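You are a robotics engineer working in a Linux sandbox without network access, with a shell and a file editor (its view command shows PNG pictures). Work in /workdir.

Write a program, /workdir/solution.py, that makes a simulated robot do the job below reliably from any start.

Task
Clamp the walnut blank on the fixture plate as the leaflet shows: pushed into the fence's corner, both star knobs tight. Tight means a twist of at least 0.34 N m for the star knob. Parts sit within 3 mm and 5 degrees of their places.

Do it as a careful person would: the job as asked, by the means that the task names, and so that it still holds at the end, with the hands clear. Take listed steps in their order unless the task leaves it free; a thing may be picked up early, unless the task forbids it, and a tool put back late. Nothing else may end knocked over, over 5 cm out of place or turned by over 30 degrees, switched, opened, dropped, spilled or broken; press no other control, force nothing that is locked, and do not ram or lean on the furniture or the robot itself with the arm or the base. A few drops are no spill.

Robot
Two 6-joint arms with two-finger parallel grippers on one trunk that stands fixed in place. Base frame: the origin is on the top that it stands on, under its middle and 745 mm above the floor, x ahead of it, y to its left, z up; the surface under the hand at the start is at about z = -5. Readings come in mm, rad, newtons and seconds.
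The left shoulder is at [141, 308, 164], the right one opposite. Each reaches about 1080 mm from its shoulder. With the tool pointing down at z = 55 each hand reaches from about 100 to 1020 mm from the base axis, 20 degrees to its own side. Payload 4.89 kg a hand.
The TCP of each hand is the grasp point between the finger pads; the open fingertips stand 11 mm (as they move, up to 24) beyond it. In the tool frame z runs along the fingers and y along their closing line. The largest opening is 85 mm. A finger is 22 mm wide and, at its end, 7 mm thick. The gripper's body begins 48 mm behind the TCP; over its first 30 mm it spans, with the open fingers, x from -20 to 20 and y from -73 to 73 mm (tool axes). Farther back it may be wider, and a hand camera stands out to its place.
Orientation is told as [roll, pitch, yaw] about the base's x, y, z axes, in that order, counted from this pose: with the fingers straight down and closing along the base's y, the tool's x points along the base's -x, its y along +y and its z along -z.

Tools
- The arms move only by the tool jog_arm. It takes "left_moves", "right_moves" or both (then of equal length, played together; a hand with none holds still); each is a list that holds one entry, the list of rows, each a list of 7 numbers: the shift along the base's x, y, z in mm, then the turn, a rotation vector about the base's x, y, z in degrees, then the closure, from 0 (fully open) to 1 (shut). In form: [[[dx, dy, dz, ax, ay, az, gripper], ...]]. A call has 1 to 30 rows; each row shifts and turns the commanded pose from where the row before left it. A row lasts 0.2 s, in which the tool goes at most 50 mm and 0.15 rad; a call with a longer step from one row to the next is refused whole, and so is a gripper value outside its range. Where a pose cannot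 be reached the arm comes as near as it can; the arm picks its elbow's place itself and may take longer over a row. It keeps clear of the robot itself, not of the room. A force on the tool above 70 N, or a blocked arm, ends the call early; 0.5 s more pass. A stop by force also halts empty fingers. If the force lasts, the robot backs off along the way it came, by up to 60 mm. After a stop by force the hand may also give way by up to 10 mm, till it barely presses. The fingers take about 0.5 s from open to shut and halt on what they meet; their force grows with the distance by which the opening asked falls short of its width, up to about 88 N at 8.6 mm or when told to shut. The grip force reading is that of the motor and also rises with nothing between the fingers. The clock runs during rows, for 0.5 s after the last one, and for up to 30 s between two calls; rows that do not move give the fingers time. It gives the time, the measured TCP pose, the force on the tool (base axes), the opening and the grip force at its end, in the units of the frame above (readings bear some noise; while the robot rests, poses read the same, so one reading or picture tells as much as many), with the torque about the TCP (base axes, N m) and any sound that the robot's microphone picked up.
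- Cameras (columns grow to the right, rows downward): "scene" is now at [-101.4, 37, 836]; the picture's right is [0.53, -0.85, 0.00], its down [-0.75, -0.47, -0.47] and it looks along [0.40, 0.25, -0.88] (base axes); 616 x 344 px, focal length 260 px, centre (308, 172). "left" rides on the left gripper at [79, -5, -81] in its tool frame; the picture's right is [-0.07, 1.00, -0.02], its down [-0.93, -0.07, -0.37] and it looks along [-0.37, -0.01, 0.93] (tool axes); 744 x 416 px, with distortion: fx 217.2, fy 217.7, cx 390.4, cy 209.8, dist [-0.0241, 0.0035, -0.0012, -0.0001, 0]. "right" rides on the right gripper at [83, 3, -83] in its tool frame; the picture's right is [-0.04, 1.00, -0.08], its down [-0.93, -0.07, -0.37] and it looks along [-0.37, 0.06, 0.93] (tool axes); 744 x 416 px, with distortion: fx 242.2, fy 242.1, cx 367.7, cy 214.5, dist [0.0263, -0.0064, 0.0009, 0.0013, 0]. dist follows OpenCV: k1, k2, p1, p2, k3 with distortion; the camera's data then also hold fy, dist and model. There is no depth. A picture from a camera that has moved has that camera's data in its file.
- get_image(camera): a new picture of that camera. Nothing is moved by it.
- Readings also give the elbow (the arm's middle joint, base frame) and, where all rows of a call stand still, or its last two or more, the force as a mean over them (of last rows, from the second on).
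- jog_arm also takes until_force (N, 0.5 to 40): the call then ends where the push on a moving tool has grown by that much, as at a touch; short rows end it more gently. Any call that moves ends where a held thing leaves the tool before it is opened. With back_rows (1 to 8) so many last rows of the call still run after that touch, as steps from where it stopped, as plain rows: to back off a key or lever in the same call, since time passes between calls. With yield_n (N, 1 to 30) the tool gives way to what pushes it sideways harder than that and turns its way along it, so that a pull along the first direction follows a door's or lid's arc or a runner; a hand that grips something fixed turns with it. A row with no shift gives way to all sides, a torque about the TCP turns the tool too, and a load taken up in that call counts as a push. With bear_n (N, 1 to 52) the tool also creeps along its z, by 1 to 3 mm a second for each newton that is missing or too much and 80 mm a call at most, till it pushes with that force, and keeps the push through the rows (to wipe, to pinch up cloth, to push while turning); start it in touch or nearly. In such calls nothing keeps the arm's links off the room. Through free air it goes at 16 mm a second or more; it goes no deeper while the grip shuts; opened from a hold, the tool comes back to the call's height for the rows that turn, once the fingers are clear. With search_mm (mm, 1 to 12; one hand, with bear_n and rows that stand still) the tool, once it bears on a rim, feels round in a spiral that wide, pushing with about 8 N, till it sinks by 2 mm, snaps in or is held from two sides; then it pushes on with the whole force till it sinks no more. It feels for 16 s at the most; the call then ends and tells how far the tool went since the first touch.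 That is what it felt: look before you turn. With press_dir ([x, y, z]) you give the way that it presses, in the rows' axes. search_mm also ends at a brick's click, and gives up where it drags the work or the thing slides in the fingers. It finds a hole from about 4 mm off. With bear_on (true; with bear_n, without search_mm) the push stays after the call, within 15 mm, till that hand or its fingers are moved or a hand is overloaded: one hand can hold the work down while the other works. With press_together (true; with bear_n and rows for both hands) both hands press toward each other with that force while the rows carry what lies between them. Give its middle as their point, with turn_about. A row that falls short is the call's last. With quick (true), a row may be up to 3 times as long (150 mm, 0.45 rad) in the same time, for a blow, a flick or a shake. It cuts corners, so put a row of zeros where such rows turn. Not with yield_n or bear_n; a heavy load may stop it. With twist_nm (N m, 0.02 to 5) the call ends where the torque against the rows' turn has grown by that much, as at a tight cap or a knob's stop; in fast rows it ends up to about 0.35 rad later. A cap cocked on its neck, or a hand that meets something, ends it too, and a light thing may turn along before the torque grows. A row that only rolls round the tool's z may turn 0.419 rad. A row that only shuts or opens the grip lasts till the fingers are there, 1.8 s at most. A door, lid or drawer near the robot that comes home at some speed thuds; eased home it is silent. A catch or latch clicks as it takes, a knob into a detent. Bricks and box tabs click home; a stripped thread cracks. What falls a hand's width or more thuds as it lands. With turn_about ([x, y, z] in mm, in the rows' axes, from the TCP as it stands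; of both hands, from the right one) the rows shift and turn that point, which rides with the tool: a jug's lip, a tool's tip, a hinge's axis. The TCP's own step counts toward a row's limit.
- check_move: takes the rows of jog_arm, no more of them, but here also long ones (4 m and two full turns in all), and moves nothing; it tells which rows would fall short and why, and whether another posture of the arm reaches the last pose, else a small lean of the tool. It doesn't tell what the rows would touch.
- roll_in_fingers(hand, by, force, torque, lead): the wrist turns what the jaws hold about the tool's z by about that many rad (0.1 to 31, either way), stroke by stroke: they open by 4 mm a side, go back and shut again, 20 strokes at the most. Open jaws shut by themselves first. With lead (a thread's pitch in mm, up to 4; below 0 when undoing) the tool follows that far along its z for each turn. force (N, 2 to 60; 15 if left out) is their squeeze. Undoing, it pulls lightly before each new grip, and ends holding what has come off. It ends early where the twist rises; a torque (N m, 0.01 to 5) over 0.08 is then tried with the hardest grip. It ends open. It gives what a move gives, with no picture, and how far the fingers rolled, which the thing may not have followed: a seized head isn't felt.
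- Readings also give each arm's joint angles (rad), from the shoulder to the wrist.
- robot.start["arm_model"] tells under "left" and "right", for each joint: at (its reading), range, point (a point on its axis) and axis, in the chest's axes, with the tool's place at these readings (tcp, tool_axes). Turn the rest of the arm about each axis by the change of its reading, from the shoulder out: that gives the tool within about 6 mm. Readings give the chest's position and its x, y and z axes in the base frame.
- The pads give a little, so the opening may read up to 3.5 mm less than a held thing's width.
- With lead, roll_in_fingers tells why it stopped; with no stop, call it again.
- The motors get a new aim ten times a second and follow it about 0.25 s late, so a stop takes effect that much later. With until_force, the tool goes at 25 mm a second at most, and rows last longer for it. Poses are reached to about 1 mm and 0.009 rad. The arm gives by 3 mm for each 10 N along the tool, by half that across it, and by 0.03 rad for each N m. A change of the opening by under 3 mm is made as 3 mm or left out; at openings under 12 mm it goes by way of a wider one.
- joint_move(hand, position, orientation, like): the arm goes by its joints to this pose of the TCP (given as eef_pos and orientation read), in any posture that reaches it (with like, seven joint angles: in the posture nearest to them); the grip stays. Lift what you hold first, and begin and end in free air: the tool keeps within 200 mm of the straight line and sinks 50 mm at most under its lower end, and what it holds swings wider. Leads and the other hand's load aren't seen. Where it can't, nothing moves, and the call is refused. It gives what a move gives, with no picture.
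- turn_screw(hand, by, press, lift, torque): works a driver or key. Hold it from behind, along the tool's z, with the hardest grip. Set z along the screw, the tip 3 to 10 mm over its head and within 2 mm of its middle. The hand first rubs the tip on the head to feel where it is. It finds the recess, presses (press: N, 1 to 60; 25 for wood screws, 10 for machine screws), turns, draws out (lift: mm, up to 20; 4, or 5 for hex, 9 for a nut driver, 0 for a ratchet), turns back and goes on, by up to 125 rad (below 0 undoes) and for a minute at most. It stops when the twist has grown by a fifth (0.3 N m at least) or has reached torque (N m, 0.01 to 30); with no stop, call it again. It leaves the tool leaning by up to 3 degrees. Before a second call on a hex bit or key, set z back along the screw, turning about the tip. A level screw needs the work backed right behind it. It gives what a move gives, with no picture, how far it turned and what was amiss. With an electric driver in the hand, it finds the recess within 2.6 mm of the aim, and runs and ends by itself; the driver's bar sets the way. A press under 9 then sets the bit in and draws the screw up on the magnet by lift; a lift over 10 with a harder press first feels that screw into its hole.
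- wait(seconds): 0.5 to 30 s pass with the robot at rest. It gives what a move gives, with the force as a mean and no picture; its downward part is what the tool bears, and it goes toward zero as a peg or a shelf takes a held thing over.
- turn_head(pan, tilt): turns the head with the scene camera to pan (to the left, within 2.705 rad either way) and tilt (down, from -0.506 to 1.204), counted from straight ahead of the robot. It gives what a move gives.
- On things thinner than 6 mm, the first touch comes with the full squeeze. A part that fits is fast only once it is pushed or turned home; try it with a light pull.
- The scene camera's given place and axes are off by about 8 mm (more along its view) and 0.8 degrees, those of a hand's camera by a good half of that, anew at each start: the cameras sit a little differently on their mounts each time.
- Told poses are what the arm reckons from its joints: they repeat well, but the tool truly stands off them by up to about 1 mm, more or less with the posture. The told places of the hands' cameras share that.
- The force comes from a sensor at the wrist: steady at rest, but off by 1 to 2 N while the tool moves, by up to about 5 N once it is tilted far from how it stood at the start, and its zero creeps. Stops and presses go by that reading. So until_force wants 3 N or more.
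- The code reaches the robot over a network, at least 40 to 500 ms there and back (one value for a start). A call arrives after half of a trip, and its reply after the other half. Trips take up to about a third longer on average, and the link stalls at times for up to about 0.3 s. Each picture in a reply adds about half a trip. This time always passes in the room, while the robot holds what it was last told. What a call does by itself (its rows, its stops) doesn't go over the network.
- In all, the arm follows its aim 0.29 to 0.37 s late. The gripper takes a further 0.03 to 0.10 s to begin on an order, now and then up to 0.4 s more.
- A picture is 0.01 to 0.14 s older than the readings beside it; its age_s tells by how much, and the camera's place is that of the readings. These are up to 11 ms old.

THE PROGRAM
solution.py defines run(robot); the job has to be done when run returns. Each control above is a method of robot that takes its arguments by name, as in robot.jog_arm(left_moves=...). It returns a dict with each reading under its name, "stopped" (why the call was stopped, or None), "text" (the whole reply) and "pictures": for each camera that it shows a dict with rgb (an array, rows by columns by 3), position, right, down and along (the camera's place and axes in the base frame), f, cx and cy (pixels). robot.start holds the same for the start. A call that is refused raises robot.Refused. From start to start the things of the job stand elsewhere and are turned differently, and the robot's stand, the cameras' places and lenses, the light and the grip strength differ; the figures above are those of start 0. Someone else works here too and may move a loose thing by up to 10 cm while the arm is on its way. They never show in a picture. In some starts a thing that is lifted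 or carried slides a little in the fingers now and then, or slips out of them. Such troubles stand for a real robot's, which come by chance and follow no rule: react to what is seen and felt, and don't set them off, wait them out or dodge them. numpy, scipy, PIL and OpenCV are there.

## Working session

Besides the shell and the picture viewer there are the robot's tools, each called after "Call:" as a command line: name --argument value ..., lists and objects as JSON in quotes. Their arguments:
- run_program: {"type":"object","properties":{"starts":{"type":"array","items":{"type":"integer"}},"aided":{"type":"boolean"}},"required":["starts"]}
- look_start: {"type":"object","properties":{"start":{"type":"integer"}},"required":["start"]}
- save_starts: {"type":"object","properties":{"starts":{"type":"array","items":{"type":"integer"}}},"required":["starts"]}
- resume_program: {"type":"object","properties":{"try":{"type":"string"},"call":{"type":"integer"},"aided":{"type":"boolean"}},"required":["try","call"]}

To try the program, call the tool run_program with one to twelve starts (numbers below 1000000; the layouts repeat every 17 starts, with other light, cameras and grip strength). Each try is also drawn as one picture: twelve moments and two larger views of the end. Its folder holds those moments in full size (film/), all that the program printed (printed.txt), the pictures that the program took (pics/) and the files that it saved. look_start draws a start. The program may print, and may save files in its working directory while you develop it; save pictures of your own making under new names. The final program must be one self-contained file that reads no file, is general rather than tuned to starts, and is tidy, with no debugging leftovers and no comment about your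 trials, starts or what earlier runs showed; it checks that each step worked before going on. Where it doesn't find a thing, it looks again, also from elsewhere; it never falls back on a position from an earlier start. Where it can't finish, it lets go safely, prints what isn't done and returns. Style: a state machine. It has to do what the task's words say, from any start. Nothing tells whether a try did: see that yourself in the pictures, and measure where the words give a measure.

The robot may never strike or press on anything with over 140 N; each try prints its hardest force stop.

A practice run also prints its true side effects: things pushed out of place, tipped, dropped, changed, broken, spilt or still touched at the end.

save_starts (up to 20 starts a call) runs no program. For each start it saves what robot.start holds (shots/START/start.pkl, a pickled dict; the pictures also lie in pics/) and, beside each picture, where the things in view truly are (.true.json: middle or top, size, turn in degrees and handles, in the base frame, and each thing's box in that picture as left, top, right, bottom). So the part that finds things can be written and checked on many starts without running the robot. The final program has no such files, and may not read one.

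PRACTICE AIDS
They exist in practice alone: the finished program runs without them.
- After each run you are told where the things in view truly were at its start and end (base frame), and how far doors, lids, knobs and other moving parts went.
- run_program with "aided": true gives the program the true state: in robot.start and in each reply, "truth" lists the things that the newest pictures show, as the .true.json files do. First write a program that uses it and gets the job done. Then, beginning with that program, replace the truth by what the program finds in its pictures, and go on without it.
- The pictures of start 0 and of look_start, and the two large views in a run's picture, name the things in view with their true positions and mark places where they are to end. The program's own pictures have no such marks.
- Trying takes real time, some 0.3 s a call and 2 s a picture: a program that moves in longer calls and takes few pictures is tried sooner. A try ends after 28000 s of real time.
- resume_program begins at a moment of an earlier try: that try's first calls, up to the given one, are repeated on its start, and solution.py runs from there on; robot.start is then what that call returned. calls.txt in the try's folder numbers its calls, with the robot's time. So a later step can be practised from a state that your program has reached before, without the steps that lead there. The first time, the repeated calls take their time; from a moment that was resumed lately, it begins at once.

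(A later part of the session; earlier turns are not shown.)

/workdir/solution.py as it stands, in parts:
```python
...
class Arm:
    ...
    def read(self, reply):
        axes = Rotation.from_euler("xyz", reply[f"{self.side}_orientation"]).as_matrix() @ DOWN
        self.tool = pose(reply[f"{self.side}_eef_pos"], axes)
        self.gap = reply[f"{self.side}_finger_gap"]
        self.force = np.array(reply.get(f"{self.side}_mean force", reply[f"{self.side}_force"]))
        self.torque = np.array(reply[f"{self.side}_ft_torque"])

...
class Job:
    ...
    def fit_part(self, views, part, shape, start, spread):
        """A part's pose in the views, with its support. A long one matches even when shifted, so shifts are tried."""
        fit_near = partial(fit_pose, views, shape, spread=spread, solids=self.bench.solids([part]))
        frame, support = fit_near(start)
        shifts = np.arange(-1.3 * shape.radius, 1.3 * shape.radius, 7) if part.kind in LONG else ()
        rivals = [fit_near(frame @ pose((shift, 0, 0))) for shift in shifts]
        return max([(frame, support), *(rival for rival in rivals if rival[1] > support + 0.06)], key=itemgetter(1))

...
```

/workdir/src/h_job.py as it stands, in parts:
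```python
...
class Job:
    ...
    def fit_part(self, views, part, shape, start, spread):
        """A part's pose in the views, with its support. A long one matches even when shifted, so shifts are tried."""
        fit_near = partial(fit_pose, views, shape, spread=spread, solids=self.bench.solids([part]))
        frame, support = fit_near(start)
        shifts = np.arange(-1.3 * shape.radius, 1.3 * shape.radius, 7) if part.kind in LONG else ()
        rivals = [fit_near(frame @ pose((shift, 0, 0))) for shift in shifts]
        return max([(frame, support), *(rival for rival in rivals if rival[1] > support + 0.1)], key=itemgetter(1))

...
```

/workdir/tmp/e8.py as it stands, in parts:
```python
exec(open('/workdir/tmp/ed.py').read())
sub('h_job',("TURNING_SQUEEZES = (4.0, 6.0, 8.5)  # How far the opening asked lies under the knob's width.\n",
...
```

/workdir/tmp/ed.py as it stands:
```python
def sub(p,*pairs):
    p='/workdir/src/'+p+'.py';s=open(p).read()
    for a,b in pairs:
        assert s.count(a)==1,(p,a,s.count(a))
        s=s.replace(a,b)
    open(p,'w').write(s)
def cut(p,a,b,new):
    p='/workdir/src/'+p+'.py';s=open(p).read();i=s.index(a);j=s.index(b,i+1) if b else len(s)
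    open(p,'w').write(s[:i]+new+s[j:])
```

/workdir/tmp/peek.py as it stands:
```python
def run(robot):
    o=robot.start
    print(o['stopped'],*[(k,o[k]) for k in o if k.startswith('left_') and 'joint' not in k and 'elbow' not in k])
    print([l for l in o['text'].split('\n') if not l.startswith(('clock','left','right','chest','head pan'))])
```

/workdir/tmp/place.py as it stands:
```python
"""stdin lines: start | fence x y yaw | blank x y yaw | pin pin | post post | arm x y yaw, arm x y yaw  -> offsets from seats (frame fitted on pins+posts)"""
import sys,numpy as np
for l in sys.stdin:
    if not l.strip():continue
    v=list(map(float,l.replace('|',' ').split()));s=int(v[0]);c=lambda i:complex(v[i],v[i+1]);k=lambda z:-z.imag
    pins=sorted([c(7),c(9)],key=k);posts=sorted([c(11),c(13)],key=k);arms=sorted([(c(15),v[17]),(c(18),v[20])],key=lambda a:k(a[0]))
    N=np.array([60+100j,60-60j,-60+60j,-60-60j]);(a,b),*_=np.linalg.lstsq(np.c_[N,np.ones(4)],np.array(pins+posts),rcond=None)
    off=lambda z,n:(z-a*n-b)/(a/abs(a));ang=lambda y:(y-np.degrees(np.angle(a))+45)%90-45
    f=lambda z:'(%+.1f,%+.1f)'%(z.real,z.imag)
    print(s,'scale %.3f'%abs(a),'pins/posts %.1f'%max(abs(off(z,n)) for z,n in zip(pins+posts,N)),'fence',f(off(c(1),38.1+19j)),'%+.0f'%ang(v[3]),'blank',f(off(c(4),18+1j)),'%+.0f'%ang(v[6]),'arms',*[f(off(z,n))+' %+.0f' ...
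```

```bash
cd /workdir && python3 - <<'E'
exec(open('/workdir/tmp/ed.py').read())
s=open('/workdir/src/h_job.py').read()
if 'support + 0.06' in s: sub('h_job',('support + 0.06','support + 0.1'))
E
grep -n "support + 0" src/h_job.py; (timeout 500 ./py tmp/sim.py 0 2 2>&1 | tail -3 | cut -c1-300); ./final; python3 tmp/lint.py; cp solution.py tmp/final_v3.py; rm -rf tmp/src_ctx7; cp -r src tmp/src_ctx7; grep -c trace solution.py
```

```text
207:        return max([(frame, support), *(rival for rival in rivals if rival[1] > support + 0.1)], key=itemgetter(1))
2.0 12s
2223 lines
[]
undefined set()
[]
0
```

Call:
run_program --starts '[3401,3403,3404,3405,3406,3407,3408,3410,3411,3412]'

```text
start 3401: the program ran to its end; ended at 1175 s after 633 calls; force stops 0; side effects: none; picture: runs/033_start3401/film.png
truly, at the start (base frame, mm): corner fence middle [262.0, 744.0, 5.0], turned -69.0 degrees; walnut blank middle [477.0, 751.0, 8.0], turned 76.0 degrees; locating pin middle [515.0, 592.0, 20.0], turned 9.0 degrees; heel post middle [503.0, 245.0, 21.0], turned -106.0 degrees; clamp arm middle [501.0, 351.0, 4.0], turned 170.0 degrees; thick washer middle [543.0, 501.0, 10.0], turned 174.0 degrees; locating pin middle [412.0, 297.0, 20.0], turned -10.0 degrees; heel post middle [152.0, 355.0, 21.0], turned 82.0 degrees; clamp arm middle [456.0, 193.0, 4.0], turned -66.0 degrees; thick washer middle [534.0, 422.0, 10.0], turned 174.0 degrees; star knob middle [372.0, 98.0, 12.0], turned -124.0 degrees; star knob middle [511.0, 84.0, 12.0], turned 60.0 degrees; fixture leaflet middle [676.0, 401.0, 130.0], turned -98.0 degrees; red gear middle [445.0, 29.0, 15.0], turned 174.0 degrees; yellow gear middle [271.0, 9.0, 16.0], turned -144.0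 degrees; tall spacer middle [429.0, -53.0, 9.0], turned -152.0 degrees
truly, at the end (base frame, mm): corner fence middle [424.0, 493.0, 25.0], turned -96.0 degrees; walnut blank middle [403.0, 478.0, 28.0], turned 84.0 degrees; locating pin middle [437.0, 414.0, 25.0], turned 9.0 degrees; heel post middle [333.0, 543.0, 28.0], turned -73.0 degrees; clamp arm middle [350.0, 424.0, 41.0], turned -96.0 degrees; locating pin middle [454.0, 569.0, 25.0], turned 32.0 degrees; heel post middle [320.0, 427.0, 28.0], turned 104.0 degrees; clamp arm middle [363.0, 540.0, 41.0], turned -96.0 degrees; star knob middle [373.0, 539.0, 63.0], turned -9.0 degrees; star knob middle [358.0, 422.0, 63.0], turned -178.0 degrees; green gear middle [267.0, -94.0, 14.0], turned -120.0 degrees; white gear middle [281.0, -227.0, 9.0], turned -129.0 degrees; tall spacer middle [333.0, -149.0, 9.0], turned 151.0 degrees; yellow gear middle [271.0, 9.0, 16.0], turned -144.0 degrees; tall spacer middle [382.0, -98.0, 9.0], turned 174.0 degrees; fixture leaflet middle [676.0, 401.0, 130.0], turned -98.0 degrees
PICK: the fence isn't between the fingers
TIGHTEN: the pads slip on the right star knob
The right star knob is tight at 0.60 N m.
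The left star knob is tight at 0.62 N m.

start 3403: the program ran to its end; ended at 1367 s after 756 calls; force stops 0; side effects: none; picture: runs/033_start3403/film.png
truly, at the start (base frame, mm): corner fence middle [376.0, 775.0, 4.0], turned -61.0 degrees; walnut blank middle [180.0, 829.0, 7.0], turned 66.0 degrees; locating pin middle [195.0, 518.0, 18.0], turned 87.0 degrees; heel post middle [358.0, 214.0, 19.0], turned 148.0 degrees; clamp arm middle [437.0, 354.0, 3.0], turned -121.0 degrees; locating pin middle [156.0, 363.0, 18.0], turned -59.0 degrees; heel post middle [370.0, 311.0, 19.0], turned 83.0 degrees; clamp arm middle [401.0, 216.0, 3.0], turned 17.0 degrees; thick washer middle [505.0, 466.0, 8.0], turned 177.0 degrees; star knob middle [206.0, 192.0, 10.0], turned -13.0 degrees; star knob middle [460.0, 163.0, 10.0], turned -5.0 degrees; short spacer middle [479.0, -3.0, 2.0], turned 129.0 degrees; tall spacer middle [415.0, -17.0, 8.0], turned -161.0 degrees; red gear middle [426.0, 81.0, 15.0], turned 134.0 degrees; tall spacer middle [388.0, 23.0, 8.0], turned -168.0 degrees; short spacer middle [450.0, -66.0, 2.0], turned 152.0 degrees
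truly, at the end (base frame, mm): corner fence middle [390.0, 532.0, 23.0], turned -93.0 degrees; walnut blank middle [370.0, 516.0, 25.0], turned 87.0 degrees; locating pin middle [415.0, 606.0, 23.0], turned -93.0 degrees; heel post middle [300.0, 576.0, 25.0], turned -169.0 degrees; clamp arm middle [322.0, 461.0, 38.0], turned -94.0 degrees; thick washer middle [331.0, 461.0, 45.0], turned 81.0 degrees; locating pin middle [406.0, 457.0, 23.0], turned -109.0 degrees; heel post middle [293.0, 463.0, 25.0], turned 117.0 degrees; clamp arm middle [328.0, 574.0, 38.0], turned -93.0 degrees; thick washer middle [337.0, 574.0, 45.0], turned 176.0 degrees; star knob middle [330.0, 461.0, 59.0], turned 147.0 degrees; star knob middle [337.0, 574.0, 59.0], turned 137.0 degrees; fixture leaflet middle [648.0, 454.0, 141.0], turned -92.0 degrees; white gear middle [251.0, -175.0, 7.0], turned -141.0 degrees; green gear middle [265.0, -22.0, 15.0], turned -114.0 degrees; tall spacer middle [364.0, -127.0, 8.0], turned -165.0 degrees
CARRY: the left arm was held up: stopped in row 14 (left hand): the held thing left the tool; the commanded pose is now the measured one
RECOVER: the blank slipped out
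START_THREAD: the thread of the right star knob doesn't catch
START_THREAD: the thread of the right star knob doesn't catch
TIGHTEN: the pads slip on the right star knob
TIGHTEN: the pads slip on the right star knob
TIGHTEN: the pads slip on the right star knob
The right star knob is tight at 0.62 N m.
TIGHTEN: the pads slip on the left star knob
TIGHTEN: the pads slip on the left star knob
The left star knob is tight at 0.62 N m.

start 3404: the program ran to its end; ended at 1238 s after 582 calls; force stops 0; side effects: none; picture: runs/033_start3404/film.png
truly, at the start (base frame, mm): corner fence middle [445.0, 438.0, -3.0], turned -88.0 degrees; walnut blank middle [359.0, 605.0, 0.0], turned -91.0 degrees; heel post middle [490.0, 70.0, 12.0], turned 136.0 degrees; clamp arm middle [423.0, 10.0, -4.0], turned -167.0 degrees; thick washer middle [471.0, 269.0, 2.0], turned 176.0 degrees; heel post middle [203.0, 95.0, 12.0], turned 125.0 degrees; clamp arm middle [472.0, -54.0, -4.0], turned -28.0 degrees; thick washer middle [466.0, 189.0, 2.0], turned 176.0 degrees; star knob middle [137.0, 184.0, 3.0], turned 141.0 degrees; star knob middle [330.0, 60.0, 3.0], turned 1.0 degrees; fixture leaflet middle [639.0, 263.0, 130.0], turned -95.0 degrees; red gear middle [312.0, -170.0, 8.0], turned -141.0 degrees; short spacer middle [398.0, -250.0, -4.0], turned 119.0 degrees
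truly, at the end (base frame, mm): corner fence middle [351.0, 256.0, 16.0], turned -94.0 degrees; walnut blank middle [331.0, 241.0, 19.0], turned 86.0 degrees; locating pin middle [366.0, 181.0, 16.0], turned 57.0 degrees; heel post middle [254.0, 189.0, 19.0], turned 120.0 degrees; clamp arm middle [290.0, 299.0, 32.0], turned -94.0 degrees; thick washer middle [291.0, 186.0, 38.0], turned -97.0 degrees; locating pin middle [377.0, 330.0, 16.0], turned 147.0 degrees; heel post middle [262.0, 300.0, 19.0], turned -138.0 degrees; clamp arm middle [282.0, 187.0, 32.0], turned -94.0 degrees; thick washer middle [299.0, 298.0, 38.0], turned -95.0 degrees; star knob middle [290.0, 185.0, 52.0], turned -131.0 degrees; star knob middle [298.0, 298.0, 52.0], turned 148.0 degrees; yellow gear middle [198.0, -267.0, 7.0], turned -170.0 degrees; red gear middle [312.0, -170.0, 8.0], turned -141.0 degrees; tall spacer middle [336.0, -284.0, 2.0], turned 176.0 degrees; fixture leaflet middle [639.0, 263.0, 130.0], turned -95.0 degrees
The right star knob is tight at 0.69 N m.
The left star knob is tight at 0.60 N m.

start 3405: the program ran to its end; ended at 1115 s after 596 calls; force stops 0; side effects: none; picture: runs/033_start3405/film.png
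truly, at the start (base frame, mm): corner fence middle [210.0, 815.0, -4.0], turned -128.0 degrees; walnut blank middle [447.0, 789.0, -1.0], turned -61.0 degrees; locating pin middle [491.0, 471.0, 10.0], turned -4.0 degrees; heel post middle [587.0, 154.0, 11.0], turned -144.0 degrees; clamp arm middle [233.0, 431.0, -5.0], turned -160.0 degrees; thick washer middle [538.0, 509.0, 1.0], turned 173.0 degrees; locating pin middle [538.0, 161.0, 10.0], turned 131.0 degrees; heel post middle [214.0, 511.0, 11.0], turned 159.0 degrees; clamp arm middle [477.0, 231.0, -5.0], turned -121.0 degrees; thick washer middle [528.0, 429.0, 1.0], turned 173.0 degrees; star knob middle [482.0, 333.0, 2.0], turned 7.0 degrees; star knob middle [270.0, 114.0, 2.0], turned -138.0 degrees; tall spacer middle [402.0, 8.0, 0.0], turned 165.0 degrees; red gear middle [377.0, 81.0, 5.0], turned 155.0 degrees; yellow gear middle [328.0, -21.0, 5.0], turned 174.0 degrees; short spacer middle [441.0, -21.0, -6.0], turned 165.0 degrees
truly, at the end (base frame, mm): corner fence middle [419.0, 502.0, 15.0], turned -97.0 degrees; walnut blank middle [398.0, 487.0, 18.0], turned 83.0 degrees; locating pin middle [430.0, 424.0, 15.0], turned 8.0 degrees; heel post middle [330.0, 553.0, 18.0], turned -83.0 degrees; clamp arm middle [344.0, 435.0, 31.0], turned -96.0 degrees; locating pin middle [449.0, 577.0, 15.0], turned -142.0 degrees; heel post middle [315.0, 438.0, 18.0], turned 169.0 degrees; clamp arm middle [359.0, 549.0, 31.0], turned -97.0 degrees; thick washer middle [354.0, 434.0, 38.0], turned 78.0 degrees; star knob middle [354.0, 434.0, 53.0], turned 43.0 degrees; star knob middle [368.0, 547.0, 53.0], turned -47.0 degrees; white gear middle [213.0, -195.0, 0.0], turned -179.0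 degrees; green gear middle [218.0, -97.0, 7.0], turned -34.0 degrees; tall spacer middle [343.0, -133.0, 0.0], turned 147.0 degrees; yellow gear middle [328.0, -21.0, 5.0], turned 174.0 degrees; tall spacer middle [404.0, -147.0, 0.0], turned -137.0 degrees
PICK: the fingers met something on their way down
START_THREAD: the thread of the left star knob doesn't catch
The right star knob is tight at 0.62 N m.
The left star knob is tight at 0.61 N m.

start 3406: the program ran to its end; ended at 1133 s after 580 calls; force stops 0; side effects: none; picture: runs/033_start3406/film.png
truly, at the start (base frame, mm): corner fence middle [528.0, 612.0, 4.0], turned -108.0 degrees; walnut blank middle [360.0, 597.0, 7.0], turned -32.0 degrees; locating pin middle [209.0, 378.0, 18.0], turned -149.0 degrees; heel post middle [448.0, 233.0, 19.0], turned -68.0 degrees; clamp arm middle [69.0, 236.0, 3.0], turned -97.0 degrees; thick washer middle [515.0, 391.0, 9.0], turned 153.0 degrees; locating pin middle [325.0, 78.0, 18.0], turned -65.0 degrees; heel post middle [171.0, 420.0, 19.0], turned 116.0 degrees; clamp arm middle [408.0, 139.0, 3.0], turned 16.0 degrees; thick washer middle [497.0, 302.0, 9.0], turned 167.0 degrees; star knob middle [181.0, 281.0, 10.0], turned -17.0 degrees; star knob middle [517.0, 126.0, 10.0], turned 164.0 degrees; gear toy leaflet middle [476.0, -494.0, 132.0], turned -103.0 degrees; short spacer middle [363.0, -222.0, 2.0], turned 162.0 degrees; short spacer middle [404.0, -141.0, 2.0], turned 179.0 degrees; short spacer middle [321.0, -258.0, 2.0], turned 167.0 degrees
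truly, at the end (base frame, mm): corner fence middle [395.0, 385.0, 23.0], turned -103.0 degrees; walnut blank middle [372.0, 373.0, 26.0], turned 77.0 degrees; locating pin middle [398.0, 308.0, 23.0], turned 150.0 degrees; heel post middle [313.0, 443.0, 26.0], turned -75.0 degrees; clamp arm middle [315.0, 328.0, 39.0], turned -103.0 degrees; thick washer middle [350.0, 435.0, 46.0], turned 62.0 degrees; locating pin middle [432.0, 455.0, 23.0], turned 2.0 degrees; heel post middle [287.0, 334.0, 26.0], turned 106.0 degrees; clamp arm middle [341.0, 437.0, 39.0], turned -102.0 degrees; thick washer middle [324.0, 325.0, 46.0], turned 74.0 degrees; star knob middle [325.0, 324.0, 60.0], turned -70.0 degrees; star knob middle [348.0, 434.0, 60.0], turned -152.0 degrees; yellow gear middle [165.0, -85.0, 15.0], turned 176.0 degrees; green gear middle [141.0, -193.0, 14.0], turned -155.0 degrees; tall spacer middle [276.0, -188.0, 8.0], turned 155.0 degrees; tall spacer middle [296.0, -146.0, 8.0], turned 167.0 degrees
The right star knob is tight at 0.65 N m.
The left star knob is tight at 0.62 N m.

start 3407: the program ran to its end; ended at 1200 s after 603 calls; force stops 1, the hardest at 88 N; side effects: none; picture: runs/033_start3407/film.png
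truly, at the start (base frame, mm): corner fence middle [337.0, 352.0, -3.0], turned -68.0 degrees; walnut blank middle [137.0, 262.0, 0.0], turned -116.0 degrees; locating pin middle [297.0, 258.0, 11.0], turned -172.0 degrees; clamp arm middle [413.0, -104.0, -4.0], turned 85.0 degrees; thick washer middle [456.0, 130.0, 2.0], turned -170.0 degrees; locating pin middle [331.0, -268.0, 11.0], turned -144.0 degrees; heel post middle [133.0, -251.0, 12.0], turned -14.0 degrees; clamp arm middle [583.0, -143.0, -4.0], turned 81.0 degrees; thick washer middle [470.0, 52.0, 2.0], turned -170.0 degrees; star knob middle [243.0, -375.0, 3.0], turned 94.0 degrees; star knob middle [497.0, -160.0, 3.0], turned -34.0 degrees; red gear middle [501.0, -351.0, 8.0], turned 140.0 degrees; fixture leaflet middle [608.0, 141.0, 130.0], turned -82.0 degrees; short spacer middle [513.0, -433.0, -5.0], turned -116.0 degrees; tall spacer middle [444.0, -449.0, 1.0], turned -146.0 degrees; short spacer middle [558.0, -454.0, -5.0], turned -147.0 degrees
truly, at the end (base frame, mm): corner fence middle [343.0, 88.0, 16.0], turned -80.0 degrees; walnut blank middle [328.0, 68.0, 19.0], turned -80.0 degrees; locating pin middle [377.0, 18.0, 16.0], turned 162.0 degrees; heel post middle [245.0, 109.0, 19.0], turned 25.0 degrees; clamp arm middle [273.0, 115.0, 32.0], turned -79.0 degrees; locating pin middle [350.0, 167.0, 16.0], turned -95.0 degrees; heel post middle [265.0, -3.0, 19.0], turned 40.0 degrees; clamp arm middle [293.0, 3.0, 32.0], turned -79.0 degrees; star knob middle [302.0, 3.0, 53.0], turned -117.0 degrees; star knob middle [282.0, 117.0, 53.0], turned 91.0 degrees; yellow gear middle [357.0, -405.0, 8.0], turned -136.0 degrees
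START_THREAD: the thread of the left star knob doesn't catch
RECOVER: the right arm was held up: stopped in row 4 (right hand): the force on the tool passed its limit at 88 N (the readings are from after the stop); the commanded pose is now the measured one
RECOVER: the right arm was held up: it fell short of its aim
RECOVER: the right arm was held up: stopped in row 3 (right hand): the held thing left the tool; the commanded pose is now the measured one
RECOVER: the left star knob slipped out
The right star knob is tight at 0.63 N m.
The left star knob is tight at 0.67 N m.

start 3408: the program ran to its end; ended at 1165 s after 595 calls; force stops 0; side effects: none; picture: runs/033_start3408/film.png
truly, at the start (base frame, mm): corner fence middle [424.0, 353.0, -1.0], turned -87.0 degrees; walnut blank middle [142.0, 239.0, 2.0], turned 36.0 degrees; locating pin middle [406.0, -351.0, 13.0], turned -58.0 degrees; heel post middle [225.0, 34.0, 14.0], turned 41.0 degrees; clamp arm middle [364.0, -304.0, -2.0], turned 138.0 degrees; thick washer middle [502.0, 75.0, 4.0], turned 175.0 degrees; locating pin middle [542.0, -243.0, 13.0], turned -2.0 degrees; heel post middle [139.0, -284.0, 14.0], turned -116.0 degrees; clamp arm middle [86.0, -177.0, -2.0], turned 149.0 degrees; thick washer middle [495.0, -4.0, 4.0], turned 175.0 degrees; star knob middle [207.0, -119.0, 5.0], turned 26.0 degrees; star knob middle [362.0, -210.0, 5.0], turned -38.0 degrees; fixture leaflet middle [643.0, 32.0, 135.0], turned -95.0 degrees; red gear middle [366.0, -389.0, 8.0], turned 135.0 degrees
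truly, at the end (base frame, mm): corner fence middle [382.0, 64.0, 18.0], turned -95.0 degrees; walnut blank middle [361.0, 49.0, 21.0], turned 84.0 degrees; locating pin middle [410.0, 139.0, 18.0], turned 13.0 degrees; heel post middle [292.0, 111.0, 21.0], turned 62.0 degrees; clamp arm middle [311.0, -5.0, 34.0], turned -95.0 degrees; locating pin middle [396.0, -13.0, 18.0], turned -50.0 degrees; heel post middle [282.0, -3.0, 21.0], turned -44.0 degrees; clamp arm middle [321.0, 109.0, 34.0], turned -95.0 degrees; star knob middle [331.0, 108.0, 56.0], turned -7.0 degrees; star knob middle [320.0, -8.0, 56.0], turned -98.0 degrees; red gear middle [366.0, -389.0, 8.0], turned 135.0 degrees; yellow gear middle [249.0, -445.0, 8.0], turned -163.0 degrees; tall spacer middle [336.0, -479.0, 2.0], turned -143.0 degrees
The right star knob is tight at 0.60 N m.
The left star knob is tight at 0.62 N m.

start 3410: the program ran to its end; ended at 1568 s after 867 calls; force stops 0; side effects: none; picture: runs/033_start3410/film.png
truly, at the start (base frame, mm): corner fence middle [357.0, 318.0, 3.0], turned -105.0 degrees; walnut blank middle [194.0, 283.0, 6.0], turned -139.0 degrees; clamp arm middle [343.0, -118.0, 2.0], turned -100.0 degrees; thick washer middle [467.0, 89.0, 7.0], turned -178.0 degrees; heel post middle [362.0, -226.0, 18.0], turned -63.0 degrees; clamp arm middle [440.0, -159.0, 2.0], turned 166.0 degrees; thick washer middle [470.0, 9.0, 7.0], turned -178.0 degrees; star knob middle [344.0, -288.0, 9.0], turned 133.0 degrees; fixture leaflet middle [635.0, 49.0, 134.0], turned -90.0 degrees; red gear middle [460.0, -400.0, 12.0], turned 174.0 degrees; short spacer middle [461.0, -467.0, 1.0], turned 169.0 degrees; yellow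 gear middle [346.0, -415.0, 13.0], turned -122.0 degrees; tall spacer middle [373.0, -479.0, 7.0], turned 175.0 degrees; short spacer middle [461.0, -523.0, 1.0], turned -162.0 degrees
truly, at the end (base frame, mm): corner fence middle [350.0, 64.0, 22.0], turned -88.0 degrees; walnut blank middle [332.0, 46.0, 25.0], turned -88.0 degrees; locating pin middle [373.0, -11.0, 22.0], turned -103.0 degrees; heel post middle [258.0, -15.0, 25.0], turned -92.0 degrees; clamp arm middle [287.0, -13.0, 38.0], turned -88.0 degrees; thick washer middle [292.0, 102.0, 45.0], turned 157.0 degrees; locating pin middle [368.0, 142.0, 22.0], turned 17.0 degrees; heel post middle [254.0, 100.0, 25.0], turned -56.0 degrees; clamp arm middle [283.0, 101.0, 38.0], turned -88.0 degrees; thick washer middle [296.0, -13.0, 45.0], turned -152.0 degrees; star knob middle [292.0, 102.0, 59.0], turned 115.0 degrees; star knob middle [296.0, -12.0, 59.0], turned 111.0 degrees; fixture leaflet middle [635.0, 49.0, 134.0], turned -90.0 degrees
INSERT: the right washer slipped out
The right star knob is tight at 0.67 N m.
TIGHTEN: the pads slip on the left star knob
The left star knob is tight at 0.71 N m.

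start 3411: the program ran to its end; ended at 1034 s after 561 calls; force stops 0; side effects: none; picture: runs/033_start3411/film.png
truly, at the start (base frame, mm): corner fence middle [361.0, 297.0, 3.0], turned -73.0 degrees; walnut blank middle [270.0, 439.0, 5.0], turned -177.0 degrees; locating pin middle [600.0, -175.0, 17.0], turned 21.0 degrees; heel post middle [230.0, -50.0, 17.0], turned 63.0 degrees; clamp arm middle [449.0, -139.0, 2.0], turned -119.0 degrees; thick washer middle [499.0, 129.0, 7.0], turned 177.0 degrees; heel post middle [339.0, -299.0, 17.0], turned 148.0 degrees; clamp arm middle [324.0, -225.0, 2.0], turned 139.0 degrees; thick washer middle [495.0, 49.0, 7.0], turned 177.0 degrees; star knob middle [189.0, -230.0, 9.0], turned 101.0 degrees; star knob middle [203.0, 16.0, 9.0], turned 28.0 degrees; fixture leaflet middle [656.0, 104.0, 141.0], turned -94.0 degrees; red gear middle [458.0, -375.0, 12.0], turned 177.0 degrees; short spacer middle [479.0, -431.0, 1.0], turned 140.0 degrees
truly, at the end (base frame, mm): corner fence middle [379.0, 113.0, 21.0], turned -93.0 degrees; walnut blank middle [359.0, 97.0, 24.0], turned 88.0 degrees; locating pin middle [396.0, 38.0, 21.0], turned -17.0 degrees; heel post middle [289.0, 154.0, 24.0], turned 113.0 degrees; clamp arm middle [313.0, 41.0, 37.0], turned -92.0 degrees; locating pin middle [403.0, 186.0, 21.0], turned -107.0 degrees; heel post middle [284.0, 42.0, 24.0], turned 168.0 degrees; clamp arm middle [317.0, 152.0, 37.0], turned -92.0 degrees; thick washer middle [322.0, 41.0, 44.0], turned -91.0 degrees; star knob middle [323.0, 41.0, 58.0], turned -7.0 degrees; star knob middle [326.0, 151.0, 58.0], turned -103.0 degrees; yellow gear middle [263.0, -369.0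, 13.0], turned -108.0 degrees; tall spacer middle [333.0, -423.0, 6.0], turned -170.0 degrees; red gear middle [458.0, -375.0, 12.0], turned 177.0 degrees; green gear middle [280.0, -496.0, 13.0], turned -69.0 degrees
The right star knob is tight at 0.60 N m.
The left star knob is tight at 0.66 N m.

start 3412: the program ran to its end; ended at 1186 s after 631 calls; force stops 0; side effects: none; picture: runs/033_start3412/film.png
truly, at the start (base frame, mm): corner fence middle [320.0, 755.0, 2.0], turned 13.0 degrees; walnut blank middle [508.0, 667.0, 4.0], turned 109.0 degrees; locating pin middle [408.0, 272.0, 16.0], turned -175.0 degrees; heel post middle [484.0, 113.0, 17.0], turned 100.0 degrees; clamp arm middle [429.0, 95.0, 1.0], turned 1.0 degrees; thick washer middle [532.0, 451.0, 6.0], turned 170.0 degrees; locating pin middle [379.0, 231.0, 16.0], turned 53.0 degrees; heel post middle [226.0, 574.0, 17.0], turned -85.0 degrees; clamp arm middle [322.0, 112.0, 1.0], turned 25.0 degrees; thick washer middle [519.0, 372.0, 6.0], turned 170.0 degrees; star knob middle [485.0, 300.0, 8.0], turned -102.0 degrees; star knob middle [226.0, 409.0, 8.0], turned -3.0 degrees; red gear middle [413.0, 3.0, 12.0], turned 137.0 degrees; yellow gear middle [290.0, 20.0, 11.0], turned 173.0 degrees; tall spacer middle [333.0, -79.0, 7.0], turned -176.0 degrees; fixture leaflet middle [677.0, 449.0, 121.0], turned -102.0 degrees
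truly, at the end (base frame, mm): corner fence middle [412.0, 450.0, 20.0], turned -100.0 degrees; walnut blank middle [390.0, 436.0, 23.0], turned 80.0 degrees; locating pin middle [420.0, 372.0, 20.0], turned -175.0 degrees; heel post middle [326.0, 503.0, 23.0], turned 137.0 degrees; clamp arm middle [336.0, 387.0, 36.0], turned -99.0 degrees; thick washer middle [364.0, 497.0, 43.0], turned 83.0 degrees; locating pin middle [445.0, 522.0, 20.0], turned 95.0 degrees; heel post middle [307.0, 391.0, 23.0], turned -137.0 degrees; clamp arm middle [354.0, 499.0, 36.0], turned -99.0 degrees; thick washer middle [345.0, 385.0, 43.0], turned 59.0 degrees; star knob middle [363.0, 496.0, 58.0], turned -137.0 degrees; star knob middle [346.0, 384.0, 58.0], turned -28.0 degrees; green gear middle [217.0, -128.0, 13.0], turned -122.0 degrees; white gear middle [220.0, -268.0, 6.0], turned -174.0 degrees; tall spacer middle [312.0, -188.0, 7.0], turned 149.0 degrees; tall spacer middle [336.0, -137.0, 7.0], turned 170.0 degrees
TIGHTEN: the pads slip on the right star knob
The right star knob is tight at 0.67 N m.
TIGHTEN: the pads slip on the left star knob
The left star knob is tight at 0.61 N m.
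```

```bash
cd /workdir; python3 tmp/place.py <<'E'
3401 424 493 -96 403 478 84 437 414 454 569 333 543 320 427 350 424 -96 363 540 -96
3403 390 532 -93 370 516 87 415 606 406 457 300 576 293 463 322 461 -94 328 574 -93
3404 351 256 -94 331 241 86 366 181 377 330 254 189 262 300 290 299 -94 282 187 -94
3405 419 502 -97 398 487 83 430 424 449 577 330 553 315 438 344 435 -96 359 549 -97
3406 395 385 -103 372 373 77 398 308 432 455 313 443 287 334 315 328 -103 341 437 -102
3407 343 88 -80 328 68 -80 377 18 350 167 245 109 265 -3 273 115 -79 293 3 -79
3408 382 64 -95 361 49 84 410 139 396 -13 292 111 282 -3 311 -5 -95 321 109 -95
3410 350 64 -88 332 46 -88 373 -11 368 142 258 -15 254 100 287 -13 -88 283 101 -88
3411 379 113 -93 359 97 88 396 38 403 186 289 154 284 42 313 41 -92 317 152 -92
3412 412 450 -100 390 436 80 420 372 445 522 326 503 307 391 336 387 -99 354 499 -99
E
cat > tmp/callmap.py <<'E'
import glob,os,sys
r,a,b=sys.argv[1],int(sys.argv[2]),int(sys.argv[3])
calls=[l.split() for l in open(f'runs/{r}/calls.txt')]
g=[c[0] for c in calls if c[-1]=='get_image']
p=sorted((os.path.basename(f)[:-4] for f in glob.glob(f'runs/{r}/pics/*.png')),key=lambda s:int(s.split('_')[0]))[3:]
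m=dict(zip(g,p));t=0;o=[]
for c in calls:
    if a<=int(c[0])<=b:o.append('%s:%s'%(c[0],'<'+m[c[0]]+'>' if c[0] in m else c[3][0]+('%.1f'%(float(c[1])-t) if c[3][0]=='j' else '')))
    t=float(c[1])
print(' '.join(o))
E
python3 tmp/callmap.py 033_start3407 360 450
```

```text
3401 scale 0.976 pins/posts 0.3 fence (+0.0,+0.1) +0 blank (+0.5,+0.5) +0 arms (+0.7,+0.1) +0 (+0.6,+0.5) +0
3403 scale 0.939 pins/posts 0.6 fence (+0.3,+0.2) +0 blank (+0.1,-0.0) +0 arms (-0.2,-0.1) +0 (+0.6,-0.6) -1
3404 scale 0.934 pins/posts 0.6 fence (+0.1,+0.2) +0 blank (+0.0,+0.6) +0 arms (-0.2,+0.4) +0 (-0.2,+0.2) +0
3405 scale 0.964 pins/posts 0.4 fence (+0.5,+0.0) +0 blank (+0.9,-0.1) +0 arms (+0.8,-0.3) +0 (+0.0,+0.4) +1
3406 scale 0.943 pins/posts 0.7 fence (+0.6,-0.0) +0 blank (-0.1,+0.1) +0 arms (+0.5,-0.2) +1 (-0.2,+0.9) +0
3407 scale 0.948 pins/posts 0.3 fence (-0.2,+0.4) -0 blank (+0.5,+0.5) -0 arms (+0.4,+0.7) +1 (-0.1,+0.7) +1
3408 scale 0.955 pins/posts 0.3 fence (-0.0,+0.2) +0 blank (-0.4,+0.6) -1 arms (+0.2,+0.4) +0 (+0.4,+0.6) +0
3410 scale 0.959 pins/posts 0.2 fence (+0.5,+0.1) +0 blank (+1.2,+0.0) +0 arms (+0.1,+0.1) +0 (+0.3,+1.0) +0
3411 scale 0.932 pins/posts 0.7 fence (+0.1,+1.2) -0 blank (-0.4,+1.1) +1 arms (-0.1,-0.8) +1 (+0.8,-0.0) +1
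3412 scale 0.951 pins/posts 0.3 fence (+0.3,+0.6) -1 blank (-0.0,+0.3) -1 arms (-0.3,+0.4) +0 (+0.5,+1.0) +0
360:w 361:<408_right> 362:j1.6 363:c 364:j2.6 365:c 366:j5.4 367:w 368:<415_right> 369:j2.9 370:w 371:<419_right> 372:j1.4 373:j1.8 374:j1.1 375:j6.9 376:j1.7 377:j2.4 378:c 379:j1.6 380:c 381:j1.6 382:c 383:j1.1 384:j1.5 385:c 386:j2.4 387:c 388:j2.2 389:w 390:<438_right> 391:c 392:j5.1 393:w 394:<443_right> 395:c 396:j2.7 397:w 398:<447_right> 399:c 400:j3.4 401:w 402:<451_right> 403:j2.9 404:j1.5 405:j6.9 406:j1.6 407:j1.5 408:j6.9 409:j2.0 410:j1.5 411:j6.9 412:j2.6 413:j2.4 414:j6.8 415:j2.1 416:j1.5 417:j6.8 418:j1.7 419:j1.4 420:j7.0 421:j2.1 422:j1.4 423:j6.9 424:j1.7 425:j1.4 426:j6.9 427:j2.1 428:j1.5 429:j6.9 430:j1.6 431:j1.5 432:j6.8 433:j2.1 434:j1.5 435:j6.8 436:j2.6 437:j2.4 438:j6.9 439:j2.0 440:j1.5 441:j6.9 442:j1.6 443:j1.9 444:j6.9 445:j2.0 446:j1.5 447:j4.3 448:j1.5 449:c 450:j1.7
```

View /workdir/runs/033_start3407/film.png

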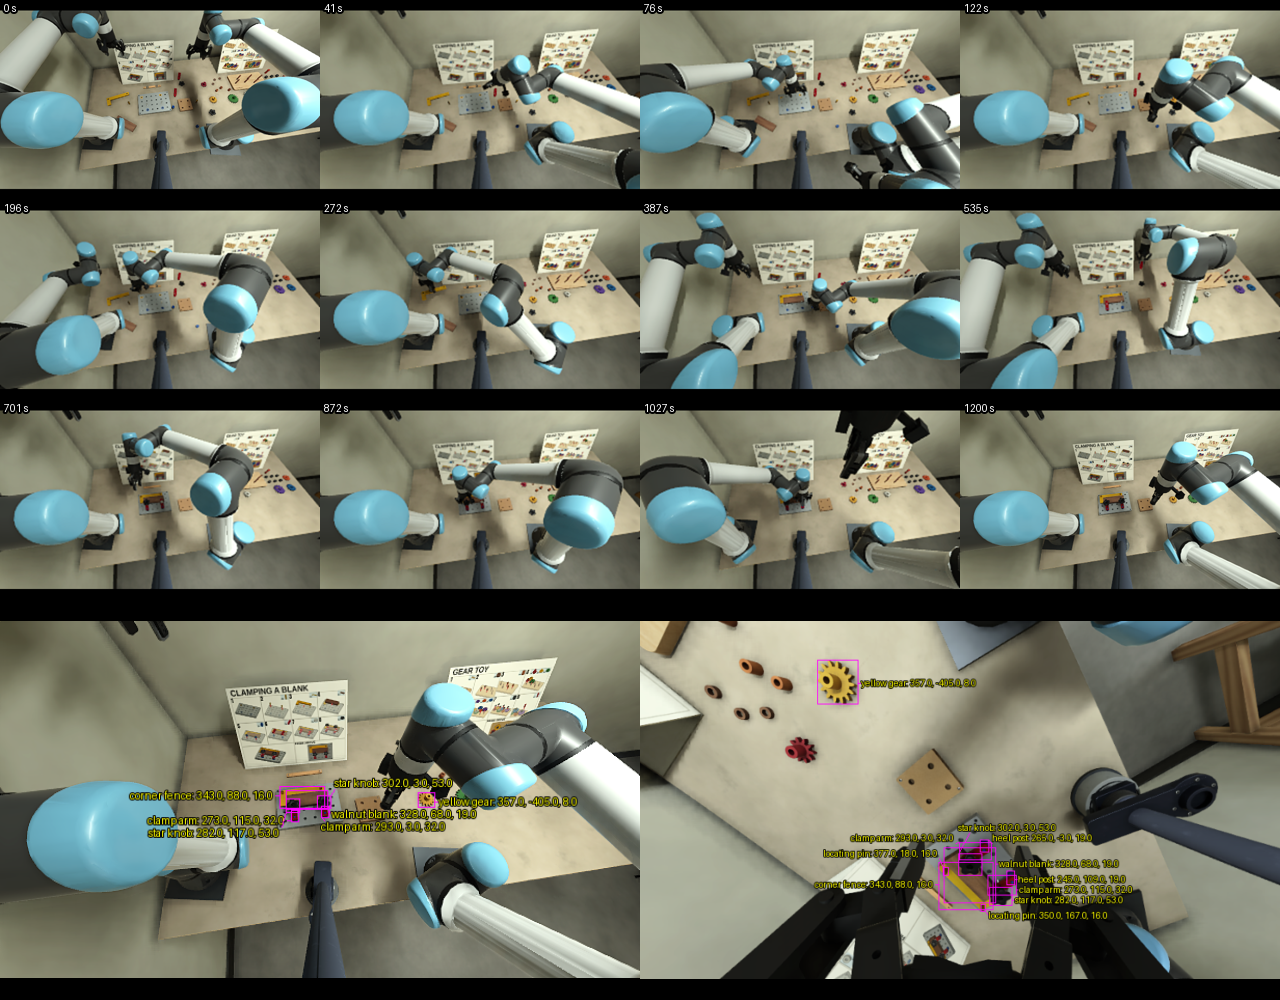

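```bash
cd /workdir && cp tmp/peek.py solution.py; grep -h "pull" runs/023_*/trace.txt runs/026_*/trace.txt runs/028_*/trace.txt | cut -d' ' -f3- | tr '\n' ';' | sed 's/\(\.[0-9]\)[0-9]*/\1/g'
```

```text
True 252 0.5 [-0.4  1.4  0.9];True 252 1.0 [-0.3  1.8  1.3];True 252 0.1 [-0.4 -0.2  0.3];True 252 0.6 [-0.5  0.3 -0.2];True 252 -0.6 [-0.8 -0.6 -0.2];False 252 6.3 [ 0.3  0.3 -1.3];True 252 0.7 [ 0.2  0.3 -0.7];True 252 -1.9 [-1.   0.8 -0.2];True 252 -2.0 [-0.3  0.7  0. ];True 216 -0.3 [-0.8 -1.  -0.3];True 252 -0.6 [-0.6  0.1  0. ];True 252 -0.7 [1.1 0.3 0.9];True 252 -0.8 [-1.1 -1.3 -0.5];True 252 0.5 [ 0.4  0.4 -0.3];True 252 1.1 [ 0.5 -0.6  0. ];True 252 -1.6 [-1.2 -1.   1.6];True 252 -1.9 [ 2.1  0.3 -2. ];True 252 -1.3 [-0.2  0.1 -0.8];True 252 -1.5 [-0.4  0.2 -0.7];True 252 0.9 [0.3 0.3 0.1];True 252 0.8 [-0.8  0.  -0.9];True 108 -1.5 [-2.2  0.1 -1.6];True 252 -1.5 [4.  2.2 0.9];True 252 -1.3 [ 0.5 -3.5  1.8];True 252 -1.0 [-2.2  1.2  0.8];True 252 0.9 [-1.7  0.   0. ];True 252 0.7 [-2.  -0.1  0.4];True 216 -0.5 [ 1.2 -0.6 -0.7];True 108 -0.3 [2.  1.  0.9];True 252 0.2 [-0.2  0.  -0.4];True 252 0.2 [0.4 0.5 0. ];True 252 0.7 [ 0.5 -0.1  0.1];True 216 1.3 [ 0.3 -0.2 -1.4];True 252 -2.7 [ 7.  -1.1 -3.3];True 252 -2.8 [ 1.7 -3.2  0.1];
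```

Call:
resume_program --try "033_start3407" --call 376

```text
start 3407: the program ran to its end; ended at 679 s after 0 calls; force stops 0; side effects: pallet knob1 is still touched; picture: runs/034_start3407/film.png
truly, at the start (base frame, mm): corner fence middle [337.0, 352.0, -3.0], turned -68.0 degrees; walnut blank middle [137.0, 262.0, 0.0], turned -116.0 degrees; locating pin middle [297.0, 258.0, 11.0], turned -172.0 degrees; clamp arm middle [413.0, -104.0, -4.0], turned 85.0 degrees; thick washer middle [456.0, 130.0, 2.0], turned -170.0 degrees; locating pin middle [331.0, -268.0, 11.0], turned -144.0 degrees; heel post middle [133.0, -251.0, 12.0], turned -14.0 degrees; clamp arm middle [583.0, -143.0, -4.0], turned 81.0 degrees; thick washer middle [470.0, 52.0, 2.0], turned -170.0 degrees; star knob middle [243.0, -375.0, 3.0], turned 94.0 degrees; star knob middle [497.0, -160.0, 3.0], turned -34.0 degrees; red gear middle [501.0, -351.0, 8.0], turned 140.0 degrees; fixture leaflet middle [608.0, 141.0, 130.0], turned -82.0 degrees; short spacer middle [513.0, -433.0, -5.0], turned -116.0 degrees; tall spacer middle [444.0, -449.0, 1.0], turned -146.0 degrees; short spacer middle [558.0, -454.0, -5.0], turned -147.0 degrees
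truly, at the end (base frame, mm): corner fence middle [343.0, 88.0, 16.0], turned -80.0 degrees; walnut blank middle [328.0, 68.0, 19.0], turned -80.0 degrees; locating pin middle [377.0, 18.0, 16.0], turned 162.0 degrees; heel post middle [245.0, 109.0, 19.0], turned 25.0 degrees; clamp arm middle [273.0, 114.0, 32.0], turned -79.0 degrees; thick washer middle [282.0, 116.0, 39.0], turned 105.0 degrees; locating pin middle [350.0, 167.0, 16.0], turned -95.0 degrees; heel post middle [265.0, -3.0, 19.0], turned 39.0 degrees; clamp arm middle [293.0, 3.0, 32.0], turned -80.0 degrees; thick washer middle [302.0, 4.0, 39.0], turned 96.0 degrees; star knob middle [243.0, -375.0, 3.0], turned 94.0 degrees; star knob middle [281.0, 115.0, 59.0], turned -133.0 degrees; fixture leaflet middle [608.0, 141.0, 130.0], turned -82.0 degrees
None ('left_eef_pos', [340.5, 344.3, 299.5]) ('left_orientation', [-0.004, 0.004, -0.258]) ('left_force', [0.2, 0.3, 0.3]) ('left_ft_torque', [-0.03, 0.0, 0.01]) ('left_finger_gap', 30.1) ('left_gripper_force', 0.0)
[]
```

Call:
resume_program --try "033_start3407" --call 377

```text
start 3407: the program ran to its end; ended at 682 s after 0 calls; force stops 0; side effects: pallet knob1 is still touched; picture: runs/035_start3407/film.png
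truly, at the start (base frame, mm): corner fence middle [337.0, 352.0, -3.0], turned -68.0 degrees; walnut blank middle [137.0, 262.0, 0.0], turned -116.0 degrees; locating pin middle [297.0, 258.0, 11.0], turned -172.0 degrees; clamp arm middle [413.0, -104.0, -4.0], turned 85.0 degrees; thick washer middle [456.0, 130.0, 2.0], turned -170.0 degrees; locating pin middle [331.0, -268.0, 11.0], turned -144.0 degrees; heel post middle [133.0, -251.0, 12.0], turned -14.0 degrees; clamp arm middle [583.0, -143.0, -4.0], turned 81.0 degrees; thick washer middle [470.0, 52.0, 2.0], turned -170.0 degrees; star knob middle [243.0, -375.0, 3.0], turned 94.0 degrees; star knob middle [497.0, -160.0, 3.0], turned -34.0 degrees; red gear middle [501.0, -351.0, 8.0], turned 140.0 degrees; fixture leaflet middle [608.0, 141.0, 130.0], turned -82.0 degrees; short spacer middle [513.0, -433.0, -5.0], turned -116.0 degrees; tall spacer middle [444.0, -449.0, 1.0], turned -146.0 degrees; short spacer middle [558.0, -454.0, -5.0], turned -147.0 degrees
truly, at the end (base frame, mm): corner fence middle [343.0, 88.0, 16.0], turned -80.0 degrees; walnut blank middle [328.0, 68.0, 19.0], turned -80.0 degrees; heel post middle [245.0, 109.0, 19.0], turned 25.0 degrees; clamp arm middle [273.0, 114.0, 32.0], turned -79.0 degrees; thick washer middle [282.0, 116.0, 39.0], turned 105.0 degrees; locating pin middle [350.0, 167.0, 16.0], turned -95.0 degrees; heel post middle [265.0, -3.0, 19.0], turned 39.0 degrees; clamp arm middle [293.0, 3.0, 32.0], turned -80.0 degrees; thick washer middle [302.0, 4.0, 39.0], turned 96.0 degrees; star knob middle [243.0, -375.0, 3.0], turned 94.0 degrees; star knob middle [281.0, 115.0, 59.0], turned -133.0 degrees; fixture leaflet middle [608.0, 141.0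, 130.0], turned -82.0 degrees
None ('left_eef_pos', [340.5, 344.3, 299.5]) ('left_orientation', [-0.004, 0.004, -0.258]) ('left_force', [0.2, -0.1, 0.4]) ('left_ft_torque', [0.03, 0.02, 0.0]) ('left_finger_gap', 30.1) ('left_gripper_force', 0.0)
[]
```

```bash
cd /workdir && ./final
```

```text
2223 lines
```

```bash
cd /workdir && sed -i "s/k.startswith('left_')/k.startswith(('left_','right_'))/" tmp/peek.py && sed "s/('left_','right_')/'right_'/" tmp/peek.py > solution.py
```

```text
(no output)
```

Call:
resume_program --try "033_start3407" --call 376

```text
start 3407: the program ran to its end; ended at 679 s after 0 calls; force stops 0; side effects: pallet knob1 is still touched; picture: runs/036_start3407/film.png
truly, at the start (base frame, mm): corner fence middle [337.0, 352.0, -3.0], turned -68.0 degrees; walnut blank middle [137.0, 262.0, 0.0], turned -116.0 degrees; locating pin middle [297.0, 258.0, 11.0], turned -172.0 degrees; clamp arm middle [413.0, -104.0, -4.0], turned 85.0 degrees; thick washer middle [456.0, 130.0, 2.0], turned -170.0 degrees; locating pin middle [331.0, -268.0, 11.0], turned -144.0 degrees; heel post middle [133.0, -251.0, 12.0], turned -14.0 degrees; clamp arm middle [583.0, -143.0, -4.0], turned 81.0 degrees; thick washer middle [470.0, 52.0, 2.0], turned -170.0 degrees; star knob middle [243.0, -375.0, 3.0], turned 94.0 degrees; star knob middle [497.0, -160.0, 3.0], turned -34.0 degrees; red gear middle [501.0, -351.0, 8.0], turned 140.0 degrees; fixture leaflet middle [608.0, 141.0, 130.0], turned -82.0 degrees; short spacer middle [513.0, -433.0, -5.0], turned -116.0 degrees; tall spacer middle [444.0, -449.0, 1.0], turned -146.0 degrees; short spacer middle [558.0, -454.0, -5.0], turned -147.0 degrees
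truly, at the end (base frame, mm): corner fence middle [343.0, 88.0, 16.0], turned -80.0 degrees; walnut blank middle [328.0, 68.0, 19.0], turned -80.0 degrees; heel post middle [245.0, 109.0, 19.0], turned 25.0 degrees; clamp arm middle [273.0, 114.0, 32.0], turned -79.0 degrees; thick washer middle [282.0, 116.0, 39.0], turned 105.0 degrees; locating pin middle [350.0, 167.0, 16.0], turned -95.0 degrees; heel post middle [265.0, -3.0, 19.0], turned 39.0 degrees; clamp arm middle [293.0, 3.0, 32.0], turned -80.0 degrees; thick washer middle [302.0, 4.0, 39.0], turned 96.0 degrees; star knob middle [243.0, -375.0, 3.0], turned 94.0 degrees; star knob middle [281.0, 115.0, 59.0], turned -133.0 degrees; fixture leaflet middle [608.0, 141.0, 130.0], turned -82.0 degrees
None ('right_eef_pos', [282.0, 114.3, 75.7]) ('right_orientation', [0.0, 0.0, -1.707]) ('right_force', [-1.1, -0.9, 7.6]) ('right_ft_torque', [-0.16, 0.07, 0.03]) ('right_finger_gap', 49.3) ('right_gripper_force', 24.5)
[]
```

Call:
resume_program --try "033_start3407" --call 377

```text
start 3407: the program ran to its end; ended at 682 s after 0 calls; force stops 0; side effects: pallet knob1 is still touched; picture: runs/037_start3407/film.png
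truly, at the start (base frame, mm): corner fence middle [337.0, 352.0, -3.0], turned -68.0 degrees; walnut blank middle [137.0, 262.0, 0.0], turned -116.0 degrees; locating pin middle [297.0, 258.0, 11.0], turned -172.0 degrees; clamp arm middle [413.0, -104.0, -4.0], turned 85.0 degrees; thick washer middle [456.0, 130.0, 2.0], turned -170.0 degrees; locating pin middle [331.0, -268.0, 11.0], turned -144.0 degrees; heel post middle [133.0, -251.0, 12.0], turned -14.0 degrees; clamp arm middle [583.0, -143.0, -4.0], turned 81.0 degrees; thick washer middle [470.0, 52.0, 2.0], turned -170.0 degrees; star knob middle [243.0, -375.0, 3.0], turned 94.0 degrees; star knob middle [497.0, -160.0, 3.0], turned -34.0 degrees; red gear middle [501.0, -351.0, 8.0], turned 140.0 degrees; fixture leaflet middle [608.0, 141.0, 130.0], turned -82.0 degrees; short spacer middle [513.0, -433.0, -5.0], turned -116.0 degrees; tall spacer middle [444.0, -449.0, 1.0], turned -146.0 degrees; short spacer middle [558.0, -454.0, -5.0], turned -147.0 degrees
truly, at the end (base frame, mm): corner fence middle [343.0, 88.0, 16.0], turned -80.0 degrees; walnut blank middle [328.0, 68.0, 19.0], turned -80.0 degrees; heel post middle [245.0, 109.0, 19.0], turned 25.0 degrees; clamp arm middle [273.0, 114.0, 32.0], turned -79.0 degrees; thick washer middle [282.0, 116.0, 39.0], turned 105.0 degrees; locating pin middle [350.0, 167.0, 16.0], turned -95.0 degrees; heel post middle [265.0, -3.0, 19.0], turned 39.0 degrees; clamp arm middle [293.0, 3.0, 32.0], turned -80.0 degrees; thick washer middle [302.0, 4.0, 39.0], turned 96.0 degrees; star knob middle [243.0, -375.0, 3.0], turned 94.0 degrees; star knob middle [281.0, 115.0, 59.0], turned -133.0 degrees; fixture leaflet middle [608.0, 141.0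, 130.0], turned -82.0 degrees
None ('right_eef_pos', [282.0, 114.3, 75.7]) ('right_orientation', [0.0, 0.002, -1.709]) ('right_force', [0.3, 1.2, -3.1]) ('right_ft_torque', [-0.1, -0.02, 0.01]) ('right_finger_gap', 49.3) ('right_gripper_force', 24.3)
[]
```

```bash
cd /workdir && ./final
```

```text
2223 lines
```

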